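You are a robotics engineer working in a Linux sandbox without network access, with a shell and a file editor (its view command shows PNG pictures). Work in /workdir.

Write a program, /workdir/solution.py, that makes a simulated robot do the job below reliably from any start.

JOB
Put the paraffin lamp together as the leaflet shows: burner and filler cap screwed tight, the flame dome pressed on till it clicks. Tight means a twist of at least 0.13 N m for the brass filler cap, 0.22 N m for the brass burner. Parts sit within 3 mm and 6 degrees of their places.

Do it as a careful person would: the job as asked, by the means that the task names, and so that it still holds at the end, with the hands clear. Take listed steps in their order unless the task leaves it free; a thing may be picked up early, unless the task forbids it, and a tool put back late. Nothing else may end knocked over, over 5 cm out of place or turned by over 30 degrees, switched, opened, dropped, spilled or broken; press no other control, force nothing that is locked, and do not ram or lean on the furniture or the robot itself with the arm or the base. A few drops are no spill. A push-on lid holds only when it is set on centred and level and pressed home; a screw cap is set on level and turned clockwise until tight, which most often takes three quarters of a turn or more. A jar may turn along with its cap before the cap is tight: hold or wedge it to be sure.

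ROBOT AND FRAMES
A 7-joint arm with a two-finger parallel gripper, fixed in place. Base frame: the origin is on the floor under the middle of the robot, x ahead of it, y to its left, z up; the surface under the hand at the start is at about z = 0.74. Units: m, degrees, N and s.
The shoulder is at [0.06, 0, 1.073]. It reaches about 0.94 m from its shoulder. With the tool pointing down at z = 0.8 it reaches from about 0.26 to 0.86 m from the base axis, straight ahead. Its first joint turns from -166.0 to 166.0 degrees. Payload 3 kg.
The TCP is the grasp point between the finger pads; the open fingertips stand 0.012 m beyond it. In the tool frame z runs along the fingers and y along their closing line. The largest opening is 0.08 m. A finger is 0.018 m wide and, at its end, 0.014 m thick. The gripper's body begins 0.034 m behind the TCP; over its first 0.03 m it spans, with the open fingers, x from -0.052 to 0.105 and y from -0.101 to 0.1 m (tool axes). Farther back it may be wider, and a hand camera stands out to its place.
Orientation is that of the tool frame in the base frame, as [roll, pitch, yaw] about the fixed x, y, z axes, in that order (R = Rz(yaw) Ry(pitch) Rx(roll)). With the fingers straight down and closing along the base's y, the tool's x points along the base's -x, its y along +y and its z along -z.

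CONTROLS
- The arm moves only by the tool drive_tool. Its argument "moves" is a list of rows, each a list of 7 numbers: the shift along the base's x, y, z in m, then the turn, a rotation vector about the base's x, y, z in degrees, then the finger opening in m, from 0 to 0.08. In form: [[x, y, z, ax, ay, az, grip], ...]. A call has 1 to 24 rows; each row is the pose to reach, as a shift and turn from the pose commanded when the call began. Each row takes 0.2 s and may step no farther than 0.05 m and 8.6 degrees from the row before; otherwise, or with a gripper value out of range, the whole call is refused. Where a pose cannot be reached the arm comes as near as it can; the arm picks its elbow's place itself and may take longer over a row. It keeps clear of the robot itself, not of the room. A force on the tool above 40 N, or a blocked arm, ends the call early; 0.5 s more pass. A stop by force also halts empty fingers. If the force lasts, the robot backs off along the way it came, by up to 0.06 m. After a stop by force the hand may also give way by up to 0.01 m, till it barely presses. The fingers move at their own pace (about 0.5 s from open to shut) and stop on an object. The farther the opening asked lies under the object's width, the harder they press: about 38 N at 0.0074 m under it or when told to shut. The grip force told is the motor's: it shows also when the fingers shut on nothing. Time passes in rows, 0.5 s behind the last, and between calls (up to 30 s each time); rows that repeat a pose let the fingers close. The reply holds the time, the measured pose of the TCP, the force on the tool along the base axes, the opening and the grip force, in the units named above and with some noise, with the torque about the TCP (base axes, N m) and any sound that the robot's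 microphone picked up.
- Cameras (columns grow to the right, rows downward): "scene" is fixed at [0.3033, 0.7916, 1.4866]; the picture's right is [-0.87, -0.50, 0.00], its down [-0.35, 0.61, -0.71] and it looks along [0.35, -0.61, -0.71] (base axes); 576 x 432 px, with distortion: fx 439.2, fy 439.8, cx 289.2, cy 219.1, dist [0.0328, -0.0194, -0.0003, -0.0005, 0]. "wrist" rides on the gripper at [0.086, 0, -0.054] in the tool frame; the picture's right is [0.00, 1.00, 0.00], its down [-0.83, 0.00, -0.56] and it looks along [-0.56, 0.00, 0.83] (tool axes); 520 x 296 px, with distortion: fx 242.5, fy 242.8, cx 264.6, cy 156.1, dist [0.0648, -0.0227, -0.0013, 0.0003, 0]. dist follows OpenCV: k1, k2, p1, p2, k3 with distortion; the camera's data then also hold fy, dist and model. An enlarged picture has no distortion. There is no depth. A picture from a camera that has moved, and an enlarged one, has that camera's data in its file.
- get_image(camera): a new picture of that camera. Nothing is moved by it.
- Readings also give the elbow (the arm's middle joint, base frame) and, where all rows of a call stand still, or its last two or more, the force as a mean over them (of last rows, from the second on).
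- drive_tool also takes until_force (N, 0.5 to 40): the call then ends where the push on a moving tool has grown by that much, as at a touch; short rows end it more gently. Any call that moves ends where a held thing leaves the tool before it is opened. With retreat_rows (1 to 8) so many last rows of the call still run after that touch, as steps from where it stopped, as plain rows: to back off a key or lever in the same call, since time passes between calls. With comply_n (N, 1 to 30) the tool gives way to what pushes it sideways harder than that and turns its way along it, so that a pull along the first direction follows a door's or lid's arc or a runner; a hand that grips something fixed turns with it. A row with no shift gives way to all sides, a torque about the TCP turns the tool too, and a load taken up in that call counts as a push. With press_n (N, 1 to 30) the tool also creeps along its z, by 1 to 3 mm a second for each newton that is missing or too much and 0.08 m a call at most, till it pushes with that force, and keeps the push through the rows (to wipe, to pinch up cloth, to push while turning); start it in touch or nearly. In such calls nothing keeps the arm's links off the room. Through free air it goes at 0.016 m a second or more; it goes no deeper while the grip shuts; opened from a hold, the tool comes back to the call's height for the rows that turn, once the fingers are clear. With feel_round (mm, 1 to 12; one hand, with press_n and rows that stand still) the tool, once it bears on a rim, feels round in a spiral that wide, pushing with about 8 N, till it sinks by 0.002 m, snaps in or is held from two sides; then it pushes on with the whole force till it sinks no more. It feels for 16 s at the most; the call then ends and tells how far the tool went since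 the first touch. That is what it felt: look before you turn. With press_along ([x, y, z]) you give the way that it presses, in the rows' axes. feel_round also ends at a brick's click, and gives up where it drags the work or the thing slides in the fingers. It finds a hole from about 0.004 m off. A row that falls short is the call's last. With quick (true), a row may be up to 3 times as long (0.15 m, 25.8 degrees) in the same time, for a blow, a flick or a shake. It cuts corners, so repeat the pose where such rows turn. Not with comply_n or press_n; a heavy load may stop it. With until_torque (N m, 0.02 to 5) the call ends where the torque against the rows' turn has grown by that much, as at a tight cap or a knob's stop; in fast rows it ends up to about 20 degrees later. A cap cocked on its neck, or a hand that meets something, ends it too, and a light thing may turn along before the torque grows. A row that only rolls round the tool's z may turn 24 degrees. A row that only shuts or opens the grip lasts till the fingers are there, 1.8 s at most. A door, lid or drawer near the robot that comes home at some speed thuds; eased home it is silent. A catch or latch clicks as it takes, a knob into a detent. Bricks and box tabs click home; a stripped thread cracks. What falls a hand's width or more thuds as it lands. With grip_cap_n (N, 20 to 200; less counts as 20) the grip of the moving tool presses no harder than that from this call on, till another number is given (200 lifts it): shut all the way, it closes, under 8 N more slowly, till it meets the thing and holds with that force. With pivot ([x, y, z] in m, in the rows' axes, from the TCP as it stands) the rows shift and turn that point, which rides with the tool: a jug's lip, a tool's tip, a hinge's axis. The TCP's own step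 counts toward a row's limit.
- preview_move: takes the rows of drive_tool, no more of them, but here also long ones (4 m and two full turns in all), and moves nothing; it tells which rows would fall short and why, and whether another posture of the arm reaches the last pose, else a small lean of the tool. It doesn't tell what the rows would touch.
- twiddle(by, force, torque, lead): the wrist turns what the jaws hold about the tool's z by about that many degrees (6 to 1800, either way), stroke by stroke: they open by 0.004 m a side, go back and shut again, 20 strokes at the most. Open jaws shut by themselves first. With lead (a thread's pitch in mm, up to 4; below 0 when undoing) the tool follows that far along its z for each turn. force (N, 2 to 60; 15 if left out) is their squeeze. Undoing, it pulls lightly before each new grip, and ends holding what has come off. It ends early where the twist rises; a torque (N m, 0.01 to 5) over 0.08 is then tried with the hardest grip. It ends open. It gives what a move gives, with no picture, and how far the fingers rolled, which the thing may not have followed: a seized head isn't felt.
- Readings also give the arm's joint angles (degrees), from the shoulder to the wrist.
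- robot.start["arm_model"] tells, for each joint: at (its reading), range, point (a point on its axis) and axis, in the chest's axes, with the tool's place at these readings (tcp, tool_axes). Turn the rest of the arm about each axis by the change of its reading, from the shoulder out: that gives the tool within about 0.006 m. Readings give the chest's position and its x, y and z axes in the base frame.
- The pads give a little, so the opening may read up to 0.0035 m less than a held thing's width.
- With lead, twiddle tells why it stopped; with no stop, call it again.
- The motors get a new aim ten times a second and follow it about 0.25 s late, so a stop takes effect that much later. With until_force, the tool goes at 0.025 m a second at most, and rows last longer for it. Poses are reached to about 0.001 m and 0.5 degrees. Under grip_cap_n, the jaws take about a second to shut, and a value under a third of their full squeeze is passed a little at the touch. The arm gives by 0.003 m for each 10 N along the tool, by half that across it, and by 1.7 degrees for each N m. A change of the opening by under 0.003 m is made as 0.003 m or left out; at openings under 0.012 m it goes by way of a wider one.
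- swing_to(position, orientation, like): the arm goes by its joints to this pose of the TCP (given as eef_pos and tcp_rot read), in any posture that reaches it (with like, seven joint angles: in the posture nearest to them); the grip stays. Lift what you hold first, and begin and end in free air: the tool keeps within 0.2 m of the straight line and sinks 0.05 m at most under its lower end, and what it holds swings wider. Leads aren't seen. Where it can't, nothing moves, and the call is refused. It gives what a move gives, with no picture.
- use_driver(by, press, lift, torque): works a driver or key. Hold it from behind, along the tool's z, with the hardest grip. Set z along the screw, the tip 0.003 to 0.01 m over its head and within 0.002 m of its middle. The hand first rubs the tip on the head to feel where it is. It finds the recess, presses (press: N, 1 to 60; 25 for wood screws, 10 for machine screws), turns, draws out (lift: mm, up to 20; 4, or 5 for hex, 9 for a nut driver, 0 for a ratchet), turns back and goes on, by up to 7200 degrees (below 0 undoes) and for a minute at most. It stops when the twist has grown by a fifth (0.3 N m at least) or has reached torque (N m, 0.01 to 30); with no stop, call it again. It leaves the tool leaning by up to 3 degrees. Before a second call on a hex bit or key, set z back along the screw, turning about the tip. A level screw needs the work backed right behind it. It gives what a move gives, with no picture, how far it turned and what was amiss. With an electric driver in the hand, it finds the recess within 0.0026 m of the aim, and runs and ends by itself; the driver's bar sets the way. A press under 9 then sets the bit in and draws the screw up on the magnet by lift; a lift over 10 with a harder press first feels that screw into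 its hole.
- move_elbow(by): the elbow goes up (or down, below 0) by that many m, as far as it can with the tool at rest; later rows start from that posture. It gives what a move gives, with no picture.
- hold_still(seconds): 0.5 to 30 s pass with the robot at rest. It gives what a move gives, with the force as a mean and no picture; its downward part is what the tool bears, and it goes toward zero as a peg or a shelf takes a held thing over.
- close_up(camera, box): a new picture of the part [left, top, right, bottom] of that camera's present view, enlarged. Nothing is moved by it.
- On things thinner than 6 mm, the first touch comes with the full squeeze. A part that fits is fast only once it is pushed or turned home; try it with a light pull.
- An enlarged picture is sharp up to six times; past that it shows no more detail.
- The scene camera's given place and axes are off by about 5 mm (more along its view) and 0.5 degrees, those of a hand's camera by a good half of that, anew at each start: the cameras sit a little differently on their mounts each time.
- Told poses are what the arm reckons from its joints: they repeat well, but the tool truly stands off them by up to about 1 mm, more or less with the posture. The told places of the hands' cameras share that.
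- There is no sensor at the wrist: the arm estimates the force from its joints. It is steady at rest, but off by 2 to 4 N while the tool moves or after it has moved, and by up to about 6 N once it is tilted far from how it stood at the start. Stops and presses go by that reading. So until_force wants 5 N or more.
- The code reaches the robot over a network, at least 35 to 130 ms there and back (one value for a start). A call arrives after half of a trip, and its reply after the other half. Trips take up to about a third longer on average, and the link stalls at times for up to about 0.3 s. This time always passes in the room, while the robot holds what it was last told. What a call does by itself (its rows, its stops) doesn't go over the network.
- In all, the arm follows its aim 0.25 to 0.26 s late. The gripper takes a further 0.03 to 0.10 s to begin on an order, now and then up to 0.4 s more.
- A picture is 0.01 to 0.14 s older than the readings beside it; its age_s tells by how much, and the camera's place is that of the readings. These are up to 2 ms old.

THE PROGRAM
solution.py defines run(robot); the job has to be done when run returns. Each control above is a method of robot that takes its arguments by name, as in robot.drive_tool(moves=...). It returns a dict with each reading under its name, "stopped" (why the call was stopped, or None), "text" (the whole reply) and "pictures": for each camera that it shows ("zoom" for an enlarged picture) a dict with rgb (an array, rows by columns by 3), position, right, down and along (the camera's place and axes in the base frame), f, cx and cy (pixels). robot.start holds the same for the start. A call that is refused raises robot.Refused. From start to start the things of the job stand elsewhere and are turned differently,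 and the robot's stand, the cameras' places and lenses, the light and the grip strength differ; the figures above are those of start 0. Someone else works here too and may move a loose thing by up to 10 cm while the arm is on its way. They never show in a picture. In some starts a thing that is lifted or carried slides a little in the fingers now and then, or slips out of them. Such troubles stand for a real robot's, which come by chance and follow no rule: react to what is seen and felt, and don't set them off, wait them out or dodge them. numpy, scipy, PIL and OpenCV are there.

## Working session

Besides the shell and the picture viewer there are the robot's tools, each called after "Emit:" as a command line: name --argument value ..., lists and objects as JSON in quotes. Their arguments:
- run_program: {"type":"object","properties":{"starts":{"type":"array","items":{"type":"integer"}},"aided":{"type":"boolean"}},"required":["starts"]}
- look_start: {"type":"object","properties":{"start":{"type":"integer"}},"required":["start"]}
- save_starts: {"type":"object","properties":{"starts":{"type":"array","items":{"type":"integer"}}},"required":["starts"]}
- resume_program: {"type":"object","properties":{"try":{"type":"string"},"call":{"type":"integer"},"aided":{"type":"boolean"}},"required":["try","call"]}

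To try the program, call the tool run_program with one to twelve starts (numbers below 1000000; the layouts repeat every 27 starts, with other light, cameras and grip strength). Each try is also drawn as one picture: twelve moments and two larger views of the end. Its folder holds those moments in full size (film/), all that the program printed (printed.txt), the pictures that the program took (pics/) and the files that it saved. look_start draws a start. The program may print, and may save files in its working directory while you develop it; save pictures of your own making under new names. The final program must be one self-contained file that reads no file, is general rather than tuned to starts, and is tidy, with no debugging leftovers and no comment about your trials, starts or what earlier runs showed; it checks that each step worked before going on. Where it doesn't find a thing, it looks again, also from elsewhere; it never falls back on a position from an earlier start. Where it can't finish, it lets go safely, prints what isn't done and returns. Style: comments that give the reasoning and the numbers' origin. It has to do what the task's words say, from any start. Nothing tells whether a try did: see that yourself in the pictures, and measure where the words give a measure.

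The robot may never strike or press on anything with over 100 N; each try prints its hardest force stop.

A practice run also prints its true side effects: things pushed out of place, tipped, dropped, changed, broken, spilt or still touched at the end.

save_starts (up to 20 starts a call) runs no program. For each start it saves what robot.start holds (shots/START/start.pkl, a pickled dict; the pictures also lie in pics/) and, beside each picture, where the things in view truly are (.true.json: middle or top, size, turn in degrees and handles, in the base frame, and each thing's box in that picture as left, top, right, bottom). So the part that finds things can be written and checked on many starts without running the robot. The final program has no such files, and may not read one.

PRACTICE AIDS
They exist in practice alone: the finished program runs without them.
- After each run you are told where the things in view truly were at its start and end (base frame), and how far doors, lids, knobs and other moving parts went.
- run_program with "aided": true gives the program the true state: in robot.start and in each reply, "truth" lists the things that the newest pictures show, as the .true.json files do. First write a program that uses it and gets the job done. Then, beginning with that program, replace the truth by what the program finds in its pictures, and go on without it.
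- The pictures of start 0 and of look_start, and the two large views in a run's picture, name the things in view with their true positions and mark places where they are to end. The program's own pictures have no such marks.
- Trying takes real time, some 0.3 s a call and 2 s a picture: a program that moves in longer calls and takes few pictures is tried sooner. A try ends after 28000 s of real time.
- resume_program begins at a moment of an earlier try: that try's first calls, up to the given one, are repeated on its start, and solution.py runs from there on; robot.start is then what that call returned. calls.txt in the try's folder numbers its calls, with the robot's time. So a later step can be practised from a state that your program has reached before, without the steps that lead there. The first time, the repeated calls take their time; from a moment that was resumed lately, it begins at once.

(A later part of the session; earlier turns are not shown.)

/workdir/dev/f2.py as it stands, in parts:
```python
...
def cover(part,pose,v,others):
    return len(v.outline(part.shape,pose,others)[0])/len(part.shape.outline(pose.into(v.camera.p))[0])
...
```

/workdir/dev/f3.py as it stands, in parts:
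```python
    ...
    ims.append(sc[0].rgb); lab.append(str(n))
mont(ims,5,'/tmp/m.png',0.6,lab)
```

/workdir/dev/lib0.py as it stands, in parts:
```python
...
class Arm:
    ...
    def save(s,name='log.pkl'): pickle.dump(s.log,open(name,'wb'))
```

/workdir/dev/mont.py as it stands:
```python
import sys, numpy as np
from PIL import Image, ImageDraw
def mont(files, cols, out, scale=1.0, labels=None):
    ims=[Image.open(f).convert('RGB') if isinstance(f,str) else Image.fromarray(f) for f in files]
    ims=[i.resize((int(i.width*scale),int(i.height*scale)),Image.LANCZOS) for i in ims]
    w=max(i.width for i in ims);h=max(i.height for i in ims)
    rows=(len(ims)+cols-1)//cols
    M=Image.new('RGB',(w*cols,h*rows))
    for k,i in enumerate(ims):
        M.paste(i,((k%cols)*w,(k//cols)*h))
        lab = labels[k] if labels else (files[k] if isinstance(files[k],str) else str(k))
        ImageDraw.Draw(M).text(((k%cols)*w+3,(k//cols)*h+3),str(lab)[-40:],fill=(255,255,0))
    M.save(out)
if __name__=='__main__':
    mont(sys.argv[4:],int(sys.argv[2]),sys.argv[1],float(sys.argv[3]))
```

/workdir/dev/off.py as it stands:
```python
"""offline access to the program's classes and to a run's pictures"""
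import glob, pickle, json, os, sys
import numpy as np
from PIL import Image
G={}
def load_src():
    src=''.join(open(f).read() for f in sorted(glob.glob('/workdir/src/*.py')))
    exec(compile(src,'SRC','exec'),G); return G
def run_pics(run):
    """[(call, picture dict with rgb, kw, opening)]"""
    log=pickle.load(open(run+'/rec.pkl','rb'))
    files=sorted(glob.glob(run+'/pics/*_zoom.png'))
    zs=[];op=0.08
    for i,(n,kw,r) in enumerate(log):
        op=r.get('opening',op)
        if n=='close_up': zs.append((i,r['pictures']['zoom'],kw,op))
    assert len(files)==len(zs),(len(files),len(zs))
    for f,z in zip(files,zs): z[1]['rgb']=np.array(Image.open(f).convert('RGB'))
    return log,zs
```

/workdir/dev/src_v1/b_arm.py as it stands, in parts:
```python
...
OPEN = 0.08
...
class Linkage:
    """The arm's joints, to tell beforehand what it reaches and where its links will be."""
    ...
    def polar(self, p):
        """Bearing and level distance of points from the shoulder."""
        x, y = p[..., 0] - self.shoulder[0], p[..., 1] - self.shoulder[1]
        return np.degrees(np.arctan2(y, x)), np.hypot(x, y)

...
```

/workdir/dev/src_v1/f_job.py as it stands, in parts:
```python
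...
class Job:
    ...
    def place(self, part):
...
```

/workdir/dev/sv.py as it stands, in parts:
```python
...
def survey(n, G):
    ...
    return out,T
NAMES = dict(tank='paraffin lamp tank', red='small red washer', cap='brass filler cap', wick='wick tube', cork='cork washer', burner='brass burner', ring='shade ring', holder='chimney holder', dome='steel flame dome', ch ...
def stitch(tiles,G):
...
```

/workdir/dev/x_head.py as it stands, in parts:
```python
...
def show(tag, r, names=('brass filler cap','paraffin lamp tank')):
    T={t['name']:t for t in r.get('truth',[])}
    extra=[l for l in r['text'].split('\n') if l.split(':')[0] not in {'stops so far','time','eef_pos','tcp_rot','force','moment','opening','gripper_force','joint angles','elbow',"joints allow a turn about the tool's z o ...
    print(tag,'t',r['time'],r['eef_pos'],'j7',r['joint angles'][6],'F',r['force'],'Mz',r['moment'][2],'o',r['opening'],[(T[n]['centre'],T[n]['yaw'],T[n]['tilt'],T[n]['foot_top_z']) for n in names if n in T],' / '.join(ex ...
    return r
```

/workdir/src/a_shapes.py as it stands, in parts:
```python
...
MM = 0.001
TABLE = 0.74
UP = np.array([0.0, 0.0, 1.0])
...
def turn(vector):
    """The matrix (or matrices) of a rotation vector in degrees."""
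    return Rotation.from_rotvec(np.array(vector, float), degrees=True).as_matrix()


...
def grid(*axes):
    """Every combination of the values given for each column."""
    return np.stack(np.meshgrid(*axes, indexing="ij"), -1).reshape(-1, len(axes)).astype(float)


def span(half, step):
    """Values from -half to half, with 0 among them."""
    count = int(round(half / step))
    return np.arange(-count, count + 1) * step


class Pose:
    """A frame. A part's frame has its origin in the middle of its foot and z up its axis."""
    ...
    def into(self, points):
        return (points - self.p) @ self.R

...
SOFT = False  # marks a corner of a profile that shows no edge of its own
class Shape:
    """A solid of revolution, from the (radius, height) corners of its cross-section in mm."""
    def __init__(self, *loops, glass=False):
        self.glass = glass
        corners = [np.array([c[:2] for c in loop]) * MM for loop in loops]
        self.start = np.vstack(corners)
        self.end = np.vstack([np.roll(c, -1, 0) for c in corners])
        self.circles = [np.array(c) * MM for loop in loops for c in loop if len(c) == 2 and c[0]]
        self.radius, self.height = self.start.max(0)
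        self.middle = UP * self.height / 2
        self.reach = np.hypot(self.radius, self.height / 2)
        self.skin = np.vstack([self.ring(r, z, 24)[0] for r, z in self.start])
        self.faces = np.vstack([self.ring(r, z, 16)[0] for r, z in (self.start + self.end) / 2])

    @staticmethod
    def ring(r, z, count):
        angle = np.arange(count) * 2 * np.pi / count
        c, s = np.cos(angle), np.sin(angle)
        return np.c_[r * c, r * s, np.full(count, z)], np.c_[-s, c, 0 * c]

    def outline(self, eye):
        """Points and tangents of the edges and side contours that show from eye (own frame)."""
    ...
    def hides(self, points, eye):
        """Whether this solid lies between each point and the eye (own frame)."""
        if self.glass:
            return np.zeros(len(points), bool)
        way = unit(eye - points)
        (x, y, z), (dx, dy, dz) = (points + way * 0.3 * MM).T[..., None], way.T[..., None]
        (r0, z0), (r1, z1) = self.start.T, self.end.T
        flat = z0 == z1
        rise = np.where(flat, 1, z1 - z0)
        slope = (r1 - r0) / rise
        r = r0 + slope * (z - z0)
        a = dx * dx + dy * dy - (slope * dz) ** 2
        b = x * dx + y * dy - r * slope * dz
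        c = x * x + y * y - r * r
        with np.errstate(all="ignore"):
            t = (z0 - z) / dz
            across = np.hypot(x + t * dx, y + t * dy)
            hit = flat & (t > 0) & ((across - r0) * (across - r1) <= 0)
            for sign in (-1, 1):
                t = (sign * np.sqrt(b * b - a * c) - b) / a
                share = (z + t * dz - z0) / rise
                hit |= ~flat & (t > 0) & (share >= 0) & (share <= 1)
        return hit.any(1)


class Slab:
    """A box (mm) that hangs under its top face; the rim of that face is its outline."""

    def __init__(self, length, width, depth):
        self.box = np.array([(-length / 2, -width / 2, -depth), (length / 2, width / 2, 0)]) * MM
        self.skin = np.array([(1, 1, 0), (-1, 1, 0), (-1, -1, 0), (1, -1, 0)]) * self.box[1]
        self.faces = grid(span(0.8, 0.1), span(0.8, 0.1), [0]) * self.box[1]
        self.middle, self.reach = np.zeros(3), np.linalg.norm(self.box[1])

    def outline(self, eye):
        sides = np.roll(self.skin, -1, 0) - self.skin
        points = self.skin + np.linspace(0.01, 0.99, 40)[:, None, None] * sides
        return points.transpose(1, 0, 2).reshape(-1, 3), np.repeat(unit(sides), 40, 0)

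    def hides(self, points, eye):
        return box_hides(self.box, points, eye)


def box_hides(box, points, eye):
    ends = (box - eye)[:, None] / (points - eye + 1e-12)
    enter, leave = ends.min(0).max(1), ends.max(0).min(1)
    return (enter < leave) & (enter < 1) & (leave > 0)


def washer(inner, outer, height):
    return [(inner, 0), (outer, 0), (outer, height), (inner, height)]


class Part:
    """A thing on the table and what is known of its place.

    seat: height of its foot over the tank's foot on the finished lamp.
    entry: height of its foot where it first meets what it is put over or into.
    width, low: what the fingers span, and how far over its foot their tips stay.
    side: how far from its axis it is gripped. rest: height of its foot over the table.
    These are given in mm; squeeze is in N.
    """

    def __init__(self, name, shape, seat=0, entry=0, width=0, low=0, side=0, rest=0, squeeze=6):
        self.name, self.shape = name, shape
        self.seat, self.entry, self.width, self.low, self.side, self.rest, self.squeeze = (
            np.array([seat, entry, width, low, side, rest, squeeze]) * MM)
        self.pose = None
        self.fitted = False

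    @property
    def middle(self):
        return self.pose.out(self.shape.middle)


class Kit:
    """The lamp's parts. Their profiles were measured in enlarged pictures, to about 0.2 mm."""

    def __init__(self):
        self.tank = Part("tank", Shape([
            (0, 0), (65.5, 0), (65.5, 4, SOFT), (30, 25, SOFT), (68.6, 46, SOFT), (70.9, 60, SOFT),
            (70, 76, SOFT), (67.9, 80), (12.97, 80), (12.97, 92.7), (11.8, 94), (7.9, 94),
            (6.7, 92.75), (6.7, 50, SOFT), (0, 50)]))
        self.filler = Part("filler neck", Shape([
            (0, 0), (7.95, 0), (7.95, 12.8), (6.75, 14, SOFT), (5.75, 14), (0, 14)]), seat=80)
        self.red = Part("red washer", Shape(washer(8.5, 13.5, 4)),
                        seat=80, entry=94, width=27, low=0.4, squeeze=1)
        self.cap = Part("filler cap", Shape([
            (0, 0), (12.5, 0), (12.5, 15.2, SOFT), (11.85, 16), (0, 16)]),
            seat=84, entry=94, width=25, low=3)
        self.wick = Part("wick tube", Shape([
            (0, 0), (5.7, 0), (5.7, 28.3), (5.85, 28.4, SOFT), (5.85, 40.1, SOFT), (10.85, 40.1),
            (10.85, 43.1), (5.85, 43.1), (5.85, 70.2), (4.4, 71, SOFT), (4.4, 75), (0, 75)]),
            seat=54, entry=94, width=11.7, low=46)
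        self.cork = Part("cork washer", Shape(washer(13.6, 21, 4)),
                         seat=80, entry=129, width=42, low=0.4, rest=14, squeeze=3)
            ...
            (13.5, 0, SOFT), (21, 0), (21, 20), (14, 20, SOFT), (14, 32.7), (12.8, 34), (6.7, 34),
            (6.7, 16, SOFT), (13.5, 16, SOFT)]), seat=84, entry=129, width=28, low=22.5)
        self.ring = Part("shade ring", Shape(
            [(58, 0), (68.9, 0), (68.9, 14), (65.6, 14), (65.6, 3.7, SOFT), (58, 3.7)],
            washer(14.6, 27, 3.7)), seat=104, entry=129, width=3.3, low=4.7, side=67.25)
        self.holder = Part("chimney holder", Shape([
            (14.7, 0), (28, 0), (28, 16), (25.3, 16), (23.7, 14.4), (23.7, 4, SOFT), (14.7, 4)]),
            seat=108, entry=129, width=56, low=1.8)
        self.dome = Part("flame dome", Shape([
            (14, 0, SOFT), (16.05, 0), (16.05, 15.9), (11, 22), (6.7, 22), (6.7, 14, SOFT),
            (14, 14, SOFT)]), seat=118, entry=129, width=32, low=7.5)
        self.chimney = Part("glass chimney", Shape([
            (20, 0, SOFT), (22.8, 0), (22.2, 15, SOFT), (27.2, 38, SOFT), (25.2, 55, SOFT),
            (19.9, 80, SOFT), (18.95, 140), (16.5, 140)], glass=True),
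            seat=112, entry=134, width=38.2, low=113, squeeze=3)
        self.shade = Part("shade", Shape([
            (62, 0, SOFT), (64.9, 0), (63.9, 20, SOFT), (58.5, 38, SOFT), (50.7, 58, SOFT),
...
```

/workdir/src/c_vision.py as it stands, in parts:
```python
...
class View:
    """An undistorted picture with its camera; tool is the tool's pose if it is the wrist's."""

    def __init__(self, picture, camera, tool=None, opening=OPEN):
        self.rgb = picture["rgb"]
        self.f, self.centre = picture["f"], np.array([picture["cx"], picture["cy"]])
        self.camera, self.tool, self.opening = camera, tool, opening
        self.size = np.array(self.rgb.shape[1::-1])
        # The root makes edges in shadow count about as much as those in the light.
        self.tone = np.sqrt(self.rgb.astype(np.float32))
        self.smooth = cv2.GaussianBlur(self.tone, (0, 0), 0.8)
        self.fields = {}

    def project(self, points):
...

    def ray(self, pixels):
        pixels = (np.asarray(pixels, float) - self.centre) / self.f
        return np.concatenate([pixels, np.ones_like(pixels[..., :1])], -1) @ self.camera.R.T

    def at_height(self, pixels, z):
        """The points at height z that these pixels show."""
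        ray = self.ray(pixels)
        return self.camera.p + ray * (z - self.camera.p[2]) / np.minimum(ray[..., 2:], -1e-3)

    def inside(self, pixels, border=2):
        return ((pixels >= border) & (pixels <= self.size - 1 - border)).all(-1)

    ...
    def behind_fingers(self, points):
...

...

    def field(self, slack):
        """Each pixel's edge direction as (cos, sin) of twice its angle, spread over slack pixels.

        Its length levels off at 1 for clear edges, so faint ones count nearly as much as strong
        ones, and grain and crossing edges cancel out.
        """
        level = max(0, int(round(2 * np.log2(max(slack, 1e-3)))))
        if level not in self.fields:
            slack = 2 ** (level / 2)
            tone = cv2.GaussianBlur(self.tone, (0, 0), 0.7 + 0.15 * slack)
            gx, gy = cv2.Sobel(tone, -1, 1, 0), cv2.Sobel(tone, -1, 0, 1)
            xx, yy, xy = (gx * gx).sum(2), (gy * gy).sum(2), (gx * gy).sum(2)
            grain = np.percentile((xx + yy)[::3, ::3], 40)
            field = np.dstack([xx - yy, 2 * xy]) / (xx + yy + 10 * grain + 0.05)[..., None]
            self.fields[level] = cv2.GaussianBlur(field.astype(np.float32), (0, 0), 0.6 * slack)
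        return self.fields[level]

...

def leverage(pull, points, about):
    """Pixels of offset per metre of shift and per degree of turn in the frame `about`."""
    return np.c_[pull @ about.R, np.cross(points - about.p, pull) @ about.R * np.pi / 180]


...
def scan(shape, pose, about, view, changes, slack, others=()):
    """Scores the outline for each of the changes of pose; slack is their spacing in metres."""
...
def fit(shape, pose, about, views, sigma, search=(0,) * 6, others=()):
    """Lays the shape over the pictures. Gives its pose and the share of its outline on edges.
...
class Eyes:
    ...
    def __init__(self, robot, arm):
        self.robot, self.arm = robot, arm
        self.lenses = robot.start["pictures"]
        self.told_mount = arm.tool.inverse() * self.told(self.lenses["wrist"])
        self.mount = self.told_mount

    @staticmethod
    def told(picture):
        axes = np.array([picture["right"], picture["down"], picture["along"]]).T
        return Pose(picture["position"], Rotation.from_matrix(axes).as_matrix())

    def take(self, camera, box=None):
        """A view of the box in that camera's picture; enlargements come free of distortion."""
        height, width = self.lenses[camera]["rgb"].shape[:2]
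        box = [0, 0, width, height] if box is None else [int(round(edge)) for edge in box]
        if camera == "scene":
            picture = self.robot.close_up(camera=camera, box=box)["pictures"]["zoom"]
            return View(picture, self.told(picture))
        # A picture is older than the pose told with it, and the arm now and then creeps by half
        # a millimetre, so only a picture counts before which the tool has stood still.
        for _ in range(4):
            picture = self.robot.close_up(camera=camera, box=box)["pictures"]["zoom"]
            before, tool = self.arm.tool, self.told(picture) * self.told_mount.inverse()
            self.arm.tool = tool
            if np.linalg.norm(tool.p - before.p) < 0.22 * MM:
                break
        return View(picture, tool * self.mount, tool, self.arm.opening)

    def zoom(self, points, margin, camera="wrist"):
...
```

```bash
cd /workdir && python3 - <<'EOF'
s=open('src/a_shapes.py').read()

s=s.replace('''        self.faces = np.vstack([self.ring(r, z, 16)[0] for r, z in (self.start + self.end) / 2])
''','''        self.faces = np.vstack([self.ring(r, z, 16)[0] for r, z in (self.start + self.end) / 2])
        self.dense = np.vstack([self.ring(r, z, 24)[0] for a, b in zip(self.start, self.end)
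                                for r, z in np.linspace(a, b, int(np.hypot(*(b - a)) / MM * 2) + 2)])
''')
s=s.replace('''        return hit.any(1)


class Slab:''','''        return hit.any(1)

    def gaps(self, pose):
        """A function for the distance of points from the thing, taken as solid down to the table."""
        middle = pose.out(self.middle)

        def cells(points):  # a chart in mm: height over the table, distance from the middle
            aside = np.hypot(points[..., 0] - middle[0], points[..., 1] - middle[1])
            return (np.clip((points[..., 2] - TABLE) / MM + 0.5, 0, 499).astype(int),
                    np.clip(aside / MM + 0.5, 0, 299).astype(int))

        tops = np.full(300, -1)
        np.maximum.at(tops, *cells(pose.out(self.dense))[::-1])
        free = (np.arange(500)[:, None] > tops).astype(np.uint8)
        chart = cv2.distanceTransform(free, cv2.DIST_L2, 5) * MM
        return lambda points: chart[cells(points)]


class Slab:''')
s=s.replace('''    """A box (mm) that hangs under its top face; the rim of that face is its outline."""

    def __init__(self, length, width, depth):
        self.box = np.array([(-length / 2, -width / 2, -depth), (length / 2, width / 2, 0)]) * MM
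''','''    """A rectangle that is seen by its rim and is solid so many mm under and over its face."""

    def __init__(self, length, width, under, over):
        self.box = np.array([(-length / 2, -width / 2, -under), (length / 2, width / 2, over)]) * MM
''')
s=s.replace('''        return box_hides(self.box, points, eye)

''','''        return box_hides(self.box, points, eye)

    def gaps(self, pose):
        def gap(points):
            points = pose.into(points)
            return np.linalg.norm(points - np.clip(points, *self.box), axis=-1)
        return gap

''')
i=s.index('class Part:')
s=s[:i]+'''class Part:
    """A thing on the table and what is known of its place.

    tint: its colour against the grey table, as logarithms: red to green, blue to green, lightness.
    seat: height of its foot over the tank's foot on the finished lamp.
    entry: that height where it first meets what it is put over or into.
    proud: how far over its seat it comes to rest before it is screwed or pressed home.
    width, low: what the fingers span, and how far over its foot their tips stay.
    side: how far from its axis it is gripped. squeeze: how far under its width the fingers aim.
    The lengths are given in mm.
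    """

    def __init__(self, name, shape, tint, seat=0, entry=0, proud=0, width=0, low=0, side=0,
                 squeeze=6):
        self.name, self.shape, self.tint = name, shape, np.array(tint)
        self.seat, self.entry, self.proud, self.width, self.low, self.side, self.squeeze = (
            np.array([seat, entry, proud, width, low, side, squeeze]) * MM)
        self.pose = None
        self.on_lamp = False
        self.fell = False  # it may lie any way up

    @property
    def middle(self):
        return self.pose.out(self.shape.middle)

    @property
    def skin(self):
        return self.pose.out(self.shape.skin)


BRASS, WOOD, GREY = (0.35, -0.95, -0.8), (0.18, -0.37, 0.05), (0, 0, 0)


class Kit:
    """The things on the table. Their profiles were measured in enlarged pictures, to 0.2 mm."""

    def __init__(self):
        self.tank = Part("tank", Shape([
            (0, 0), (65.5, 0), (65.5, 4, SOFT), (30, 25, SOFT), (68.6, 46, SOFT), (70.9, 60, SOFT),
            (70, 76, SOFT), (67.9, 80), (12.97, 80), (12.97, 92.7), (11.8, 94), (7.9, 94),
            (6.7, 92.75), (6.7, 50, SOFT), (0, 50)]), (-0.15, -0.3, -0.5))
        self.filler = Part("filler neck", Shape([
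            (0, 0), (7.95, 0), (7.95, 12.8), (6.75, 14, SOFT), (5.75, 14), (0, 14)]), BRASS, seat=80)
        self.red = Part("red washer", Shape(washer(8.5, 13.5, 4)), (0.92, -0.1, -0.4),
                        seat=80, entry=94, width=27, low=0.4, squeeze=1)
        self.cap = Part("filler cap", Shape([
            (8.5, 0), (12.5, 0), (12.5, 15.2, SOFT), (11.85, 16), (0, 16), (0, 13), (8.5, 13, SOFT)]),
            (0.25, -0.82, -0.5), seat=84, entry=94, proud=4.5, width=25, low=3)
        self.wick = Part("wick tube", Shape([
            (0, 0), (5.7, 0), (5.7, 28.3), (5.85, 28.4, SOFT), (5.85, 40.1, SOFT), (10.85, 40.1),
            (10.85, 43.1), (5.85, 43.1), (5.85, 70.2), (4.4, 71, SOFT), (4.4, 75), (0, 75)]),
            (0.1, -0.25, -0.3), seat=54, entry=94, width=11.7, low=46)
        self.cork = Part("cork washer", Shape(washer(13.6, 21, 4)), WOOD,
                         seat=80, entry=129, width=42, low=0.4, squeeze=3)
        self.burner = Part("burner", Shape([
            (13.5, 0), (21, 0), (21, 20), (14, 20, SOFT), (14, 32.7), (12.8, 34), (6.7, 34),
            (6.7, 16, SOFT), (13.5, 16, SOFT)]), BRASS, seat=84, entry=129, proud=6, width=28, low=22.5)
        self.ring = Part("shade ring", Shape(
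            [(58, 0), (68.9, 0), (68.9, 14), (65.6, 14), (65.6, 3.7, SOFT), (58, 3.7)],
            washer(14.6, 27, 3.7)), (0.08, -0.09, -1.45),
            seat=104, entry=129, width=3.3, low=4.7, side=67.25)
        self.holder = Part("chimney holder", Shape([
            (14.7, 0), (28, 0), (28, 16), (25.3, 16), (23.7, 14.4), (23.7, 4, SOFT), (14.7, 4)]),
            BRASS, seat=108, entry=129, width=56, low=1.8)
        self.dome = Part("flame dome", Shape([
            (14, 0), (16.05, 0), (16.05, 15.9), (11, 22), (6.7, 22), (6.7, 14, SOFT),
            (14, 14, SOFT)]), GREY, seat=118, entry=129, proud=1.6, width=32, low=7.5)
        self.chimney = Part("glass chimney", Shape([
            (20, 0, SOFT), (22.8, 0), (22.2, 15, SOFT), (27.2, 38, SOFT), (25.2, 55, SOFT),
            (19.9, 80, SOFT), (18.95, 140), (16.5, 140)], glass=True), (-0.05, 0, 0.15),
            seat=112, entry=134, width=38.2, low=113, squeeze=3)
        self.shade = Part("shade", Shape([
            (62, 0, SOFT), (64.9, 0), (63.9, 20, SOFT), (58.5, 38, SOFT), (50.7, 58, SOFT),
            (34, 73, SOFT), (28.5, 77.6), (28.5, 98), (25.3, 98), (25.3, 78)]), (-0.05, 0, 0.45),
            seat=108, entry=252, width=57, low=79.5)
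        # These three only have to be kept clear of.
        self.block = Part("wick block", Shape([
            (6.5, 0, SOFT), (26, 0), (26, 46), (7.55, 46), (6.5, 45, SOFT)]), WOOD)
        self.board = Part("washer board", Slab(110, 56, 8, 5), WOOD)
        self.leaflet = Part("leaflet", Slab(328, 420, 150, 0), (0, 0, 0.4))

        self.order = [self.red, self.cap, self.wick, self.cork, self.burner, self.ring,
                      self.holder, self.dome, self.chimney, self.shade]
        self.base = {self.red: self.filler, self.cap: self.filler, self.wick: self.tank,
                     self.cork: self.tank, self.burner: self.tank, self.ring: self.burner,
                     self.holder: self.burner, self.dome: self.burner, self.chimney: self.holder,
                     self.shade: self.ring}
        # Large before small: what has been found cannot be taken for something else.
        self.all = [self.tank, self.filler, self.leaflet, self.shade, self.ring, self.chimney,
                    self.block, self.holder, self.cork, self.board, self.burner, self.dome,
                    self.wick, self.cap, self.red]
        self.tank.on_lamp = self.filler.on_lamp = True

    def placed(self, but=None):
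        """The things whose place is known."""
        return [part for part in self.all if part.pose is not None and part is not but]

    def seat_of(self, part):
        base = self.base[part]
        return base.pose.p + UP * (part.seat - base.seat)
'''
open('src/a_shapes.py','w').write(s)

s=open('src/c_vision.py').read()
s=s.replace('''    """An undistorted picture with its camera; tool is the tool's pose if it is the wrist's."""

    def __init__(self, picture, camera, tool=None, opening=OPEN):
        self.rgb = picture["rgb"]
''','''    """An undistorted picture with its camera; tool is the tool's pose if it is the wrist's."""

    def __init__(self, picture, camera, grey, tool=None, opening=OPEN):
        self.rgb, self.grey = picture["rgb"], grey
''')
s=s.replace('''    def ray(self, pixels):
        pixels = (np.asarray(pixels, float) - self.centre) / self.f
        return np.concatenate([pixels, np.ones_like(pixels[..., :1])], -1) @ self.camera.R.T

    def at_height(self, pixels, z):
        """The points at height z that these pixels show."""
        ray = self.ray(pixels)
        return self.camera.p + ray * (z - self.camera.p[2]) / np.minimum(ray[..., 2:], -1e-3)

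''','')
s=s.replace('''    def field(self, slack):''','''    def cover(self, shape, pose, others=()):
        """The share of the outline that is neither hidden nor out of the picture."""
        whole = len(shape.outline(pose.into(self.camera.p))[0])
        return len(self.outline(shape, pose, others)[0]) / max(whole, 1)

    def likeness(self, part, pose):
        """From 0 to 1: how well the colour there suits the part, give or take light and shadow."""
        faces = part.shape.faces
        faces = pose.out(faces[~part.shape.hides(faces, pose.into(self.camera.p))])
        pixels = self.project(faces)
        u, v = np.rint(pixels[self.inside(pixels) & ~self.behind_fingers(faces)]).astype(int).T
        if len(u) < 5:
            return 0.0
        red, green, blue = np.log((self.rgb[v, u] + 4.0) / self.grey).T
        tint = np.median([red - green, blue - green, (red + green + blue) / 3], 1)
        return 1 / (1 + (((tint - part.tint) / [0.3, 0.35, 1.0]) ** 4).sum())

    def field(self, slack):''')
s=s.replace('''        self.mount = self.told_mount

''','''        self.mount = self.told_mount
        # Each camera starts with mostly the grey table in view, which gives its colour cast.
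        self.grey = {name: np.median(lens["rgb"], (0, 1)) for name, lens in self.lenses.items()}

''')
s=s.replace("return View(picture, self.told(picture))","return View(picture, self.told(picture), self.grey[camera])")
s=s.replace('''        return View(picture, tool * self.mount, tool, self.arm.opening)
''','''        return View(picture, tool * self.mount, self.grey[camera], tool, self.arm.opening)

    def panorama(self):
        """The wrist camera's whole view, put together from nine overlapping enlargements."""
        size = np.array(self.lenses["wrist"]["rgb"].shape[1::-1])
        tiles = [self.take("wrist", np.r_[corner, corner + 5] * np.tile(size, 2) / 13)
                 for corner in grid([0, 4, 8], [0, 4, 8])]
        return stitch(tiles)
''')
s=s.replace('''def leverage(pull, points, about):''','''def stitch(tiles):
    """Blends a square of enlargements, listed from the top left to the bottom right."""
    first, middle, last = tiles[0], tiles[len(tiles) // 2], tiles[-1]
    centre = first.centre * middle.f / first.f - 8  # a border where the lens leaves gaps
    size = (centre + (last.size - last.centre) * middle.f / last.f - 8).astype(int).tolist()
    total = 0
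    for tile in tiles:
        weight = np.outer(*map(np.hanning, tile.size[::-1]))[..., None]
        scale = middle.f / tile.f
        layers = np.dstack([tile.rgb * weight, weight]).astype(np.float32)
        total = total + cv2.warpAffine(layers, np.c_[np.eye(2) * scale, centre - scale * tile.centre], size)
    rgb = (total[..., :3] / np.maximum(total[..., 3:], 1e-12)).astype(np.uint8)
    picture = {"rgb": rgb, "f": middle.f, "cx": centre[0], "cy": centre[1]}
    return View(picture, middle.camera, middle.grey, middle.tool, middle.opening)


def leverage(pull, points, about):''')
open('src/c_vision.py','w').write(s)
EOF
cat > src/d_find.py <<'EOF'

# ---------------------------------------------------------------------------------------------
# Finding

class Finder:
    """Finds things in wide views by combing the table with their outlines."""

    SURE = 0.6   # things score 0.65 to 0.95 where they are, and less than 0.55 elsewhere
    FAIR = 0.45  # enough for a thing that is in shadow or partly hidden, if nothing suits better
    CELL = 0.06  # an outline is drawn once for a square this wide

    def __init__(self, kit, linkage):
        self.kit, self.linkage = kit, linkage

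    def judge(self, part, pose, view, within, sigma=(3 * MM,) * 3 + (0,) * 3, twist=0):
        """Fits the part near that pose; gives a score from 0 to 1 and the fitted pose."""
        shape, others = part.shape, self.kit.placed(but=part)
        pose, share = fit(shape, pose, Pose(pose.out(shape.middle)), [view], sigma,
                          [within, within, 0, twist, twist, twist], others)
        along = scan(shape, pose, pose, view, np.zeros((1, 6)), 1.5 * MM, others)[0]
        seen = min(1, 1.2 * view.cover(shape, pose, others))
        return np.sqrt(share * max(along, 0) * seen) * view.likeness(part, pose), pose

    def rests(self, part, tumbled):
        """Ways in which the thing may stand, with its middle over the origin."""
        kit, shape = self.kit, part.shape
        if part is kit.board:
            return [Pose(UP * 8 * MM, turn(UP * yaw)) for yaw in range(0, 180, 6)]
        if part is kit.leaflet:  # it leans back, 0.193 m over a height of 0.265 m
            facing = self.linkage.polar(kit.tank.pose.p)[0] + span(45, 5)
            return [Pose(UP * 0.133, turn(UP * yaw) @ turn([0, -54, 0])) for yaw in facing]
        ways = [(0, 0)]
        if tumbled:
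            step = 30 if shape.reach < 0.035 else 15
            ways += [(180, 0), *itertools.product((30, 60, 90, 120), range(0, 360, step))]
        turns = [turn(UP * yaw) @ turn([0, tilt, 0]) for tilt, yaw in ways]
        return [Pose(np.r_[-R[:2] @ shape.middle, -(shape.skin @ R[2]).min()], R) for R in turns]

    def spots(self, part, within):
        """The cells of the table, and of the tank's top, within that distance of its last place."""
        spots = grid(span(1.2, self.CELL), span(1.2, self.CELL), [TABLE])
        near, far = (0.7, 1.2) if part is self.kit.leaflet else (0.25, 0.97)
        distance = self.linkage.polar(spots)[1]
        spots = spots[(distance > near) & (distance < far)]
        if part.fell:
            top = self.kit.tank.pose.p + UP * self.kit.filler.seat
            spots = np.vstack([spots, top + grid(span(self.CELL, self.CELL), span(self.CELL, self.CELL), [0])])
        if part.pose is not None:
            spots = spots[np.linalg.norm((spots - part.middle)[:, :2], axis=1) < within + self.CELL]
        return spots

    def comb(self, part, view, spots, rests):
        """The few best poses of the part in one view, with their scores."""
        shape, others = part.shape, self.kit.placed(but=part)
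        flat = isinstance(shape, Slab)
        step = 3 * MM if len(rests) == 1 else max(4 * MM, shape.reach / 25)
        shifts = grid(span(self.CELL / 2, step), span(self.CELL / 2, step), *[[0]] * 4)
        leads = []
        for spot, rest in itertools.product(spots[view.inside(view.project(spots), -30)], rests):
            pose = Pose(spot + rest.p, rest.R)
            score = scan(shape, pose, Pose(pose.p), view, shifts, step)
            leads.append((score.max(), Pose(pose.p + shifts[score.argmax(), :3], rest.R)))
        leads = sorted(leads, key=lambda lead: -lead[0])[:40 + len(leads) // 20]
        leads.sort(key=lambda lead: -lead[0] * view.likeness(part, lead[1])
                   * view.cover(shape, lead[1], others) ** 0.5)
        turns = (0, 0, 3) if flat else (0, 0, 0) if len(rests) == 1 else (10, 10, 10)
        return [self.judge(part, pose, view, step, (3 * MM,) * 3 + turns, 15 * (turns[0] > 0))
                for _, pose in leads[:5]]

    def find(self, part, views, within=2.0, tumbled=False):
        """Looks for the thing where it was, then around there. Gives the score of its new pose."""
        best = lambda leads: max(leads, key=lambda lead: lead[0], default=(0.0, None))
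        score, pose = best(self.judge(part, part.pose, view, 12 * MM) for view in views
                           if part.pose is not None and not part.fell)
        if score < self.SURE:
            spots, rests = self.spots(part, within), self.rests(part, tumbled)
            score, pose = best([(score, pose)] + [lead for view in views
                                                  for lead in self.comb(part, view, spots, rests)])
        dbg('find', part.name, '%.2f' % score, None if pose is None else (mm(pose.p), round(pose.tilt)), tru(part))
        if score > self.FAIR:
            part.pose = pose
        return score

    def find_filler(self, views):
        """Finds how the tank is turned by the filler neck, 53 mm from its axis, or the cap on it."""
        kit, leads = self.kit, []
        top = kit.cap if kit.cap.on_lamp else kit.filler
        ways = Shape.ring(53 * MM, top.seat, 120)[0]
        for view in views:
            score, tank = self.judge(kit.tank, kit.tank.pose, view, 12 * MM)
            if score > self.FAIR:
                scores = scan(top.shape, tank, Pose(tank.p), view, np.c_[ways, 0 * ways], 2 * MM)
                leads.append(scores)
        if not leads:
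            return 0.0
        scores = np.mean(leads, 0)
        kit.filler.pose = Pose(kit.tank.pose.p + np.r_[ways[scores.argmax(), :2], kit.filler.seat])
        dbg('filler', mm(kit.filler.pose.p), np.sort(scores)[[-1, -8]] * 100)
        return scores.max()
EOF
cat >> dev/sv.py <<'EOF'
def panos2(n,G):
    fn='/workdir/dev/pano/b%d.pkl'%n
    st=pickle.load(open('/workdir/shots/%d/start.pkl'%n,'rb'))
    grey={k:np.median(p['rgb'],(0,1)) for k,p in st['pictures'].items()}
    if not os.path.exists(fn):
        d=glob.glob('/workdir/runs/01[89]_start%d'%n)[0]
        views,T=pickle.load(open(d+'/survey.pkl','rb')); vs=[]
        for tag,p,cam,tool in views:
            p=dict(p); p['rgb']=cv2.imdecode(p['png'],1)
            v=G['View'](p,G['Pose'](*cam),None,None if tool is None else G['Pose'](*tool)); v.tag=tag; vs.append(v)
        out=[G['stitch']([v for v in vs if v.tag[:2]==('wrist',k) and v.tag[2]!='all']) for k in range(3)]+[v for v in vs if v.tag[0]=='scene']
        out=[(dict(rgb=v.rgb,f=v.f,cx=v.centre[0],cy=v.centre[1]),(v.camera.p,v.camera.R),None if v.tool is None else (v.tool.p,v.tool.R)) for v in out]
        pickle.dump((out,T),open(fn,'wb'))
    out,T=pickle.load(open(fn,'rb'))
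    return [G['View'](p,G['Pose'](*c),grey['wrist' if t else 'scene'],t and G['Pose'](*t)) for p,c,t in out],T,st
def draw(v,parts):
    im=np.ascontiguousarray(v.rgb.copy())
    for p in parts:
        for u in v.project(v.outline(p.shape,p.pose)[0]): cv2.circle(im,(int(round(u[0])),int(round(u[1]))),2,(0,255,255),-1)
    return im
EOF
cat > dev/f5.py <<'EOF'
from sv import *
import time
G=load_src(); G.update(dbg=lambda *a:None,mm=lambda x:x,tru=lambda p:''); globals().update(G)
np.set_printoptions(suppress=True,precision=2,linewidth=200)
N2={'tank': 'paraffin lamp tank', 'red washer': 'small red washer', 'filler cap': 'brass filler cap', 'burner': 'brass burner', 'flame dome': 'steel flame dome', 'shade': 'lamp shade'}
for n in map(int,sys.argv[1:]):
    kit=Kit(); vs,T,st=panos2(n,G); F=Finder(kit,Linkage(st)); line=''
    for part in kit.all:
        t0=time.time()
        if part is kit.filler:
            s=F.find_filler(vs[:3]); a=np.degrees(np.arctan2(*(kit.filler.pose.p-kit.tank.pose.p)[1::-1])); e=(a-T['paraffin lamp tank']['yaw']+180)%360-180
        else:
            s=F.find(part,vs[3:4] if part is kit.leaflet else vs[:3])
            t=T.get(N2.get(part.name,part.name)); e=-1 if t is None or part.pose is None else np.linalg.norm(part.middle[:2]-t['centre'][:2])*1e3
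        line+=' %s %.2f/%.0f'%(part.name.split()[-1][:4],s,e)+('(%.0fs)'%(time.time()-t0) if n==0 else '')
    print(n,line,flush=True)
    Image.fromarray(draw(vs[1],kit.placed())).save('/tmp/f%d.png'%n)
EOF
cd dev && (OMP_NUM_THREADS=1 python3 f5.py 0 1 2 3 4 5 6 7 8 9 > /tmp/a.txt 2>&1 & OMP_NUM_THREADS=1 python3 f5.py 10 11 12 13 14 15 16 17 18 19 > /tmp/b.txt 2>&1; wait); cat /tmp/a.txt /tmp/b.txt
```

```text
Still running in the background as job /tmp/bash_jobs.1000/3aa5d0fe69f8 (pid 3701).
```

```bash
cat /tmp/a.txt /tmp/b.txt
```

```text
0  tank 0.86/3(6s) neck 0.76/1(0s) leaf 0.57/-1(5s) shad 0.88/3(5s) ring 0.83/3(6s) chim 0.67/5(4s) bloc 0.89/4(5s) hold 0.87/4(5s) wash 0.84/2(4s) boar 0.00/-1(77s) burn 0.85/4(5s) dome 0.82/6(5s) tube 0.74/5(5s) cap 0.88/4(3s) wash 0.93/4(4s)
1  tank 0.84/3 neck 0.82/1 leaf 0.73/-1 shad 0.91/1 ring 0.81/2 chim 0.60/2 bloc 0.85/1 hold 0.88/2 wash 0.79/5 boar 0.00/-1 burn 0.84/2 dome 0.73/2 tube 0.71/0 cap 0.80/1 wash 0.93/1
2  tank 0.89/1 neck 0.83/0 leaf 0.51/-1 shad 0.88/0 ring 0.84/1 chim 0.72/2 bloc 0.89/2 hold 0.88/1 wash 0.75/7 boar 0.00/-1 burn 0.88/1 dome 0.88/1 tube 0.73/1 cap 0.81/0 wash 0.96/2
3  tank 0.83/2 neck 0.76/-1 leaf 0.69/-1 shad 0.80/2 ring 0.81/3 chim 0.62/4 bloc 0.90/-1 hold 0.89/5 wash 0.81/3 boar 0.00/-1 burn 0.80/2 dome 0.70/4 tube 0.65/3 cap 0.83/3 wash 0.93/3
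4  tank 0.85/6 neck 0.71/1 leaf 0.70/-1 shad 0.90/7 ring 0.79/6 chim 0.70/3 bloc 0.88/5 hold 0.87/6 wash 0.83/10 boar 0.00/-1 burn 0.85/7 dome 0.80/5 tube 0.68/7 cap 0.84/5 wash 0.95/4
5  tank 0.83/5 neck 0.83/0 leaf 0.71/-1 shad 0.90/5 ring 0.80/5 chim 0.56/4 bloc 0.84/3 hold 0.88/5 wash 0.75/10 boar 0.00/-1 burn 0.80/2 dome 0.78/4 tube 0.68/1 cap 0.79/4 wash 0.94/3
10  tank 0.88/6 neck 0.84/-0 leaf 0.81/-1 shad 0.94/8 ring 0.82/6 chim 0.70/6 bloc 0.86/7 hold 0.93/7 wash 0.81/4 boar 0.00/-1 burn 0.89/6 dome 0.82/7 tube 0.71/10 cap 0.79/8 wash 0.97/8
11  tank 0.89/1 neck 0.81/-1 leaf 0.70/-1 shad 0.90/1 ring 0.84/1 chim 0.71/3 bloc 0.89/1 hold 0.90/1 wash 0.81/2 boar 0.00/-1 burn 0.87/2 dome 0.81/1 tube 0.69/1 cap 0.83/2 wash 0.96/3
12  tank 0.85/3 neck 0.82/0 leaf 0.68/-1 shad 0.90/3 ring 0.77/1 chim 0.74/3 bloc 0.89/2 hold 0.86/2 wash 0.78/6 boar 0.00/-1 burn 0.88/3 dome 0.84/3 tube 0.74/3 cap 0.88/5 wash 0.48/7
13  tank 0.82/5 neck 0.76/2 leaf 0.72/-1 shad 0.90/5 ring 0.78/5 chim 0.68/5 bloc 0.87/5 hold 0.89/6 wash 0.74/8 boar 0.00/-1 burn 0.85/3 dome 0.72/6 tube 0.78/3 cap 0.78/5 wash 0.87/4
14  tank 0.78/7 neck 0.57/1 leaf 0.66/-1 shad 0.93/6 ring 0.81/8 chim 0.61/6 bloc 0.88/7 hold 0.83/7 wash 0.83/11 boar 0.00/-1 burn 0.85/6 dome 0.76/6 tube 0.70/5 cap 0.89/7 wash 0.92/7
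15  tank 0.77/6 neck 0.76/1 leaf 0.61/-1 shad 0.77/5 ring 0.70/7 chim 0.61/9 bloc 0.82/9 hold 0.82/5 wash 0.74/8 boar 0.00/-1 burn 0.71/6 dome 0.69/8 tube 0.59/11 cap 0.83/10 wash 0.90/5
```

```bash
kill -- -$(cat /tmp/bash_jobs.1000/3aa5d0fe69f8/pid); cd /workdir/dev && cat > f6.py <<'EOF'
from sv import *
import time
G=load_src(); G.update(dbg=lambda *a:None,mm=lambda x:x,tru=lambda p:''); globals().update(G)
np.set_printoptions(suppress=True,precision=1,linewidth=200)
ims=[]
for n in range(20):
    kit=Kit(); vs,T,st=panos2(n,G); F=Finder(kit,Linkage(st))
    kit.tank.pose=Pose(T['paraffin lamp tank']['centre'][:2]+[TABLE])
    s=F.find(kit.leaflet,vs[3:4]); p=kit.leaflet.pose
    q,sh=fit(kit.leaflet.shape,p,p,vs[3:4],[0.01,0.01,0.01,2,2,2],[0.01,0.01,0.01,0,0,0])
    print(n,round(s,2),p.p*1e3,'yaw %.1f'%np.degrees(np.arctan2(p.R[1,0],p.R[0,0])),'free',round(sh,2),round(q.tilt,1),(q.p-p.p)*1e3)
    ims.append(draw(vs[3],[kit.leaflet]))
mont(ims,5,'/tmp/m.png',0.6,list(range(20)))
EOF
python3 f6.py
```

```text
0 0.56 [981.2 316.  874.5] yaw -2.4 free 0.56 55.2 [ 2.2 -0.3  0.2]
1 0.73 [918.3 372.4 873.3] yaw 7.7 free 0.77 55.1 [-7.6 -7.  17.1]
2 0.5 [865.3 386.6 872. ] yaw -4.0 free 0.71 58.0 [12.3 12.3 -7.5]
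3 0.68 [987.2 381.1 872.3] yaw 18.6 free 0.83 57.5 [-9.8 -6.5 13.7]
4 0.7 [1025.8  302.1  873.6] yaw 7.5 free 0.71 53.3 [-4.8 -0.8 14.9]
5 0.71 [ 962.9 -404.7  873.8] yaw -48.1 free 0.78 53.5 [-5.2  4.4 15.2]
6 0.61 [998.9 279.1 871.3] yaw 14.8 free 0.8 56.2 [  7.3  11.  -14.1]
7 0.76 [1003.   451.   873.7] yaw 2.4 free 0.78 55.4 [-6.3 -0.5  9.8]
8 0.62 [897.4 453.4 872.5] yaw 0.2 free 0.7 56.2 [-11.6  -7.   18.3]
9 0.66 [973.1 405.4 873. ] yaw 3.1 free 0.8 56.6 [-3.2  0.1  2.4]
10 0.82 [903.  210.3 871.6] yaw 0.4 free 0.83 56.1 [-8.3 -4.1 12.3]
11 0.7 [926.5 282.8 873.4] yaw -3.9 free 0.71 54.5 [ 0.9 -0.1 -0.6]
12 0.69 [999.8 375.2 873. ] yaw -2.4 free 0.82 57.0 [-12.8   1.9  15.3]
13 0.7 [920.2 473.7 874.4] yaw -2.4 free 0.87 56.1 [-17.8  -5.4  24.6]
14 0.66 [901.4 337.  873.9] yaw 0.7 free 0.68 55.2 [ 6.7  2.7 -5.3]
15 0.61 [1002.4  224.   874.1] yaw 4.0 free 0.67 55.9 [-0.9  0.8 12.6]
16 0.68 [999.1 348.8 876.1] yaw -1.4 free 0.81 54.7 [ 3.1 -0.1 15. ]
17 0.7 [977.5 274.7 873.7] yaw 0.6 free 0.93 56.3 [-12.8   0.6  20.1]
18 0.75 [998.  269.7 872.6] yaw -0.0 free 0.88 57.3 [-14.  -5.  21.]
19 0.73 [998.6 318.4 874.5] yaw -4.5 free 0.96 56.3 [-10.1   2.4  12.4]
```

View /tmp/m.png

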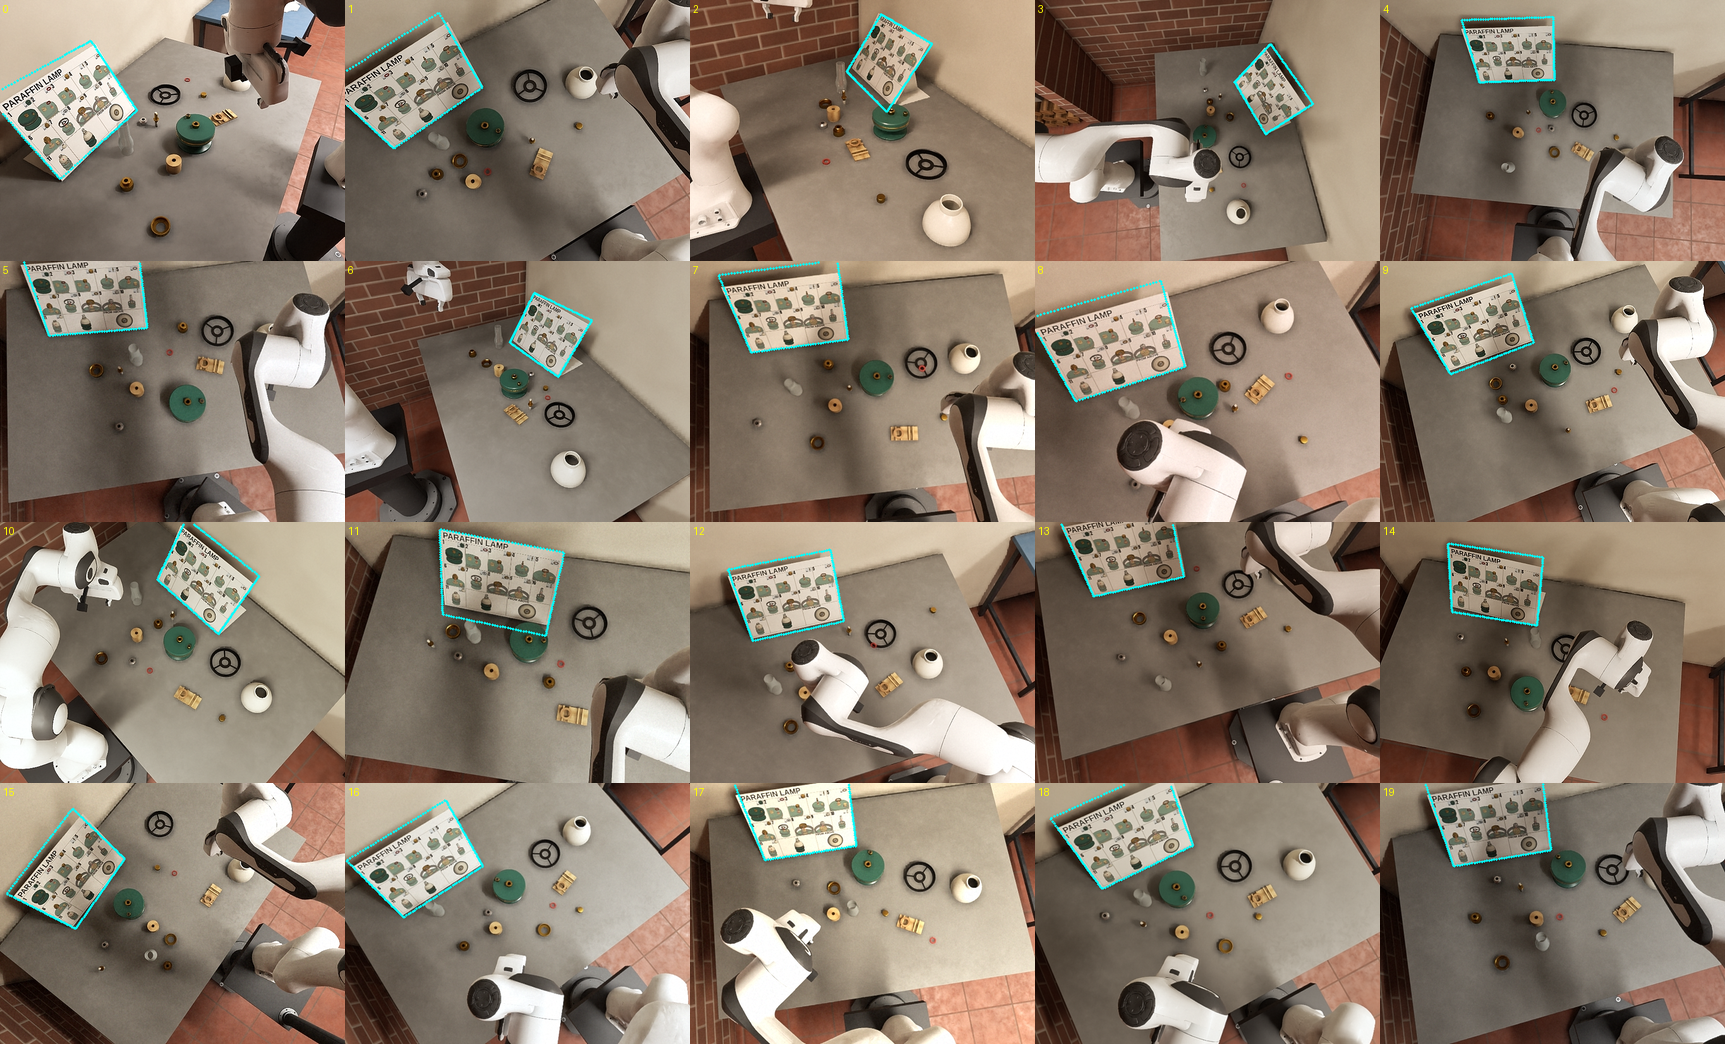

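```bash
cd /workdir && python3 - <<'EOF'
s=open('src/a_shapes.py').read()
s=s.replace("Slab(328, 420, 150, 0)","Slab(297, 420, 150, 0)")
s=s.replace("self.faces = grid(span(0.8, 0.1), span(0.8, 0.1), [0]) * self.box[1]","self.faces = grid(span(0.8, 0.1), span(0.8, 0.1), [1]) * self.box[1] + UP * MM")
open('src/a_shapes.py','w').write(s)
s=open('src/d_find.py').read()
s=s.replace("# it leans back, 0.193 m over a height of 0.265 m","# an A3 sheet that leans back")
s=s.replace("Pose(UP * 0.133, turn(UP * yaw) @ turn([0, -54, 0]))","Pose(UP * 0.122, turn(UP * yaw) @ turn([0, -55, 0]))")
s=s.replace('''        if part.pose is not None:
            spots = spots[np.linalg.norm((spots - part.middle)[:, :2], axis=1) < within + self.CELL]
''','''        if part is self.kit.board and part.pose is None:  # it carries the cork washer
            part, within = self.kit.cork, 0.02
        if part.pose is not None:
            spots = spots[np.linalg.norm((spots - part.middle)[:, :2], axis=1) < within + self.CELL]
''')
open('src/d_find.py','w').write(s)
EOF
cd dev && cat >> f6.py <<'EOF'
    
EOF
sed -i 's/^    ims.append(draw(vs\[3\],\[kit.leaflet\]))/    t=T["cork washer"]; kit.cork.pose=Pose(t["centre"][:2]+[0.754]); s=F.find(kit.board,vs[:3]); b=kit.board.pose; t=T.get("washer board")\n    if b is not None and t: print("      board",round(s,2),(b.p-t["centre"])*1e3,round((np.degrees(np.arctan2(b.R[1,0],b.R[0,0]))-t["yaw"]+90)%180-90))\n    else: print("   board",s)\n    ims.append(draw(vs[1],[p for p in (kit.leaflet,kit.board) if p.pose is not None]))/; s/0.6,list/0.27,list/' f6.py && python3 f6.py
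```

```text
0 0.68 [973.7 315.8 861.7] yaw -2.5 free 0.84 58.0 [-5.   2.9  8.8]
      board 0.88 [-0.4 -3.4 -2.2] -1
1 0.79 [903.5 364.5 863. ] yaw 6.2 free 1.0 58.6 [-5.9 -0.  10.7]
      board 0.92 [-0.2 -1.2 -1.6] 0
2 0.7 [913.9 437.3 861.9] yaw -3.3 free 0.81 56.3 [-5.7 -9.5  3.6]
      board 0.88 [-0.6  0.4  1.3] 0
3 0.77 [974.7 376.6 860.5] yaw 18.9 free 0.96 57.7 [-3.8 -3.   7.7]
      board 0.88 [ 0.1  1.8 -4.3] 0
4 0.73 [1011.6  300.7  861.2] yaw 6.5 free 0.88 56.8 [ 0.8 -0.4 -0.4]
      board 0.85 [ 5.9  3.3 -1.7] 0
5 0.79 [ 962.1 -390.5  862.2] yaw -47.7 free 0.92 58.1 [-17.2   4.3  20.8]
      board 0.86 [-0.2 -2.4 -4.6] 0
6 0.76 [1008.2  289.9  861.3] yaw 14.6 free 0.9 57.2 [-8.  -9.8  6.3]
      board 0.91 [ 4.6 -1.9 -2.9] 1
7 0.83 [982.4 450.  861.6] yaw 2.1 free 0.91 55.5 [-2.6 -0.4  4.6]
      board 0.9 [-3.2 -1.6 -2.3] 0
8 0.73 [878.9 445.9 863. ] yaw -0.5 free 1.0 58.8 [-4.9  0.7 12.5]
      board 0.87 [-5.1  1.3 -2.9] 0
9 0.87 [968.4 405.3 864.2] yaw 2.2 free 1.0 58.6 [-2.1  0.1  7.8]
      board 0.88 [-2.9 -3.5 -3.2] 0
10 0.77 [889.9 210.  858.7] yaw 1.9 free 0.96 57.9 [-1.5 -0.8  0.9]
      board 0.87 [-5.9  8.6  0.2] 0
11 0.71 [955.2 280.6 861.2] yaw -4.0 free 0.91 55.5 [  8.6  -1.3 -11.8]
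      board 0.88 [-2.2  0.1 -1.8] 0
12 0.86 [1000.8  374.4  860.6] yaw -2.4 free 1.0 58.5 [-15.8   2.7  21.6]
      board 0.88 [-1.7 -1.3 -3.2] 0
13 0.73 [908.8 473.9 862.2] yaw -1.4 free 1.0 57.4 [-16.8  -6.3  24. ]
      board 0.89 [ 3.2 -0.7 -2.5] 1
14 0.73 [900.3 346.  860.1] yaw -3.1 free 0.96 57.0 [-1.3 -0.   1.5]
      board 0.87 [ 6.   2.8 -2.5] 0
15 0.72 [996.4 218.3 861.3] yaw 0.1 free 1.0 58.8 [-10.4   4.   17.7]
      board 0.91 [-6.2 -1.6 -4. ] 1
16 0.79 [991.2 349.1 863.7] yaw -2.0 free 1.0 58.2 [-0.7 -0.3  7.1]
      board 0.87 [ 2.8 -2.1 -3.8] 0
17 0.71 [960.9 274.5 862. ] yaw -1.0 free 1.0 58.4 [-7.1  0.7 16.6]
      board 0.86 [-0.1  2.4 -0.6] 0
18 0.75 [983.1 267.7 862.5] yaw 1.5 free 1.0 59.0 [-9.9 -3.4 16.9]
      board 0.85 [ 1.8 -0.3 -2.9] 0
19 0.78 [985.  320.9 863. ] yaw -2.7 free 0.99 58.4 [-5.3 -0.2  6.1]
      board 0.88 [-6.2  1.   0.9] -1
```

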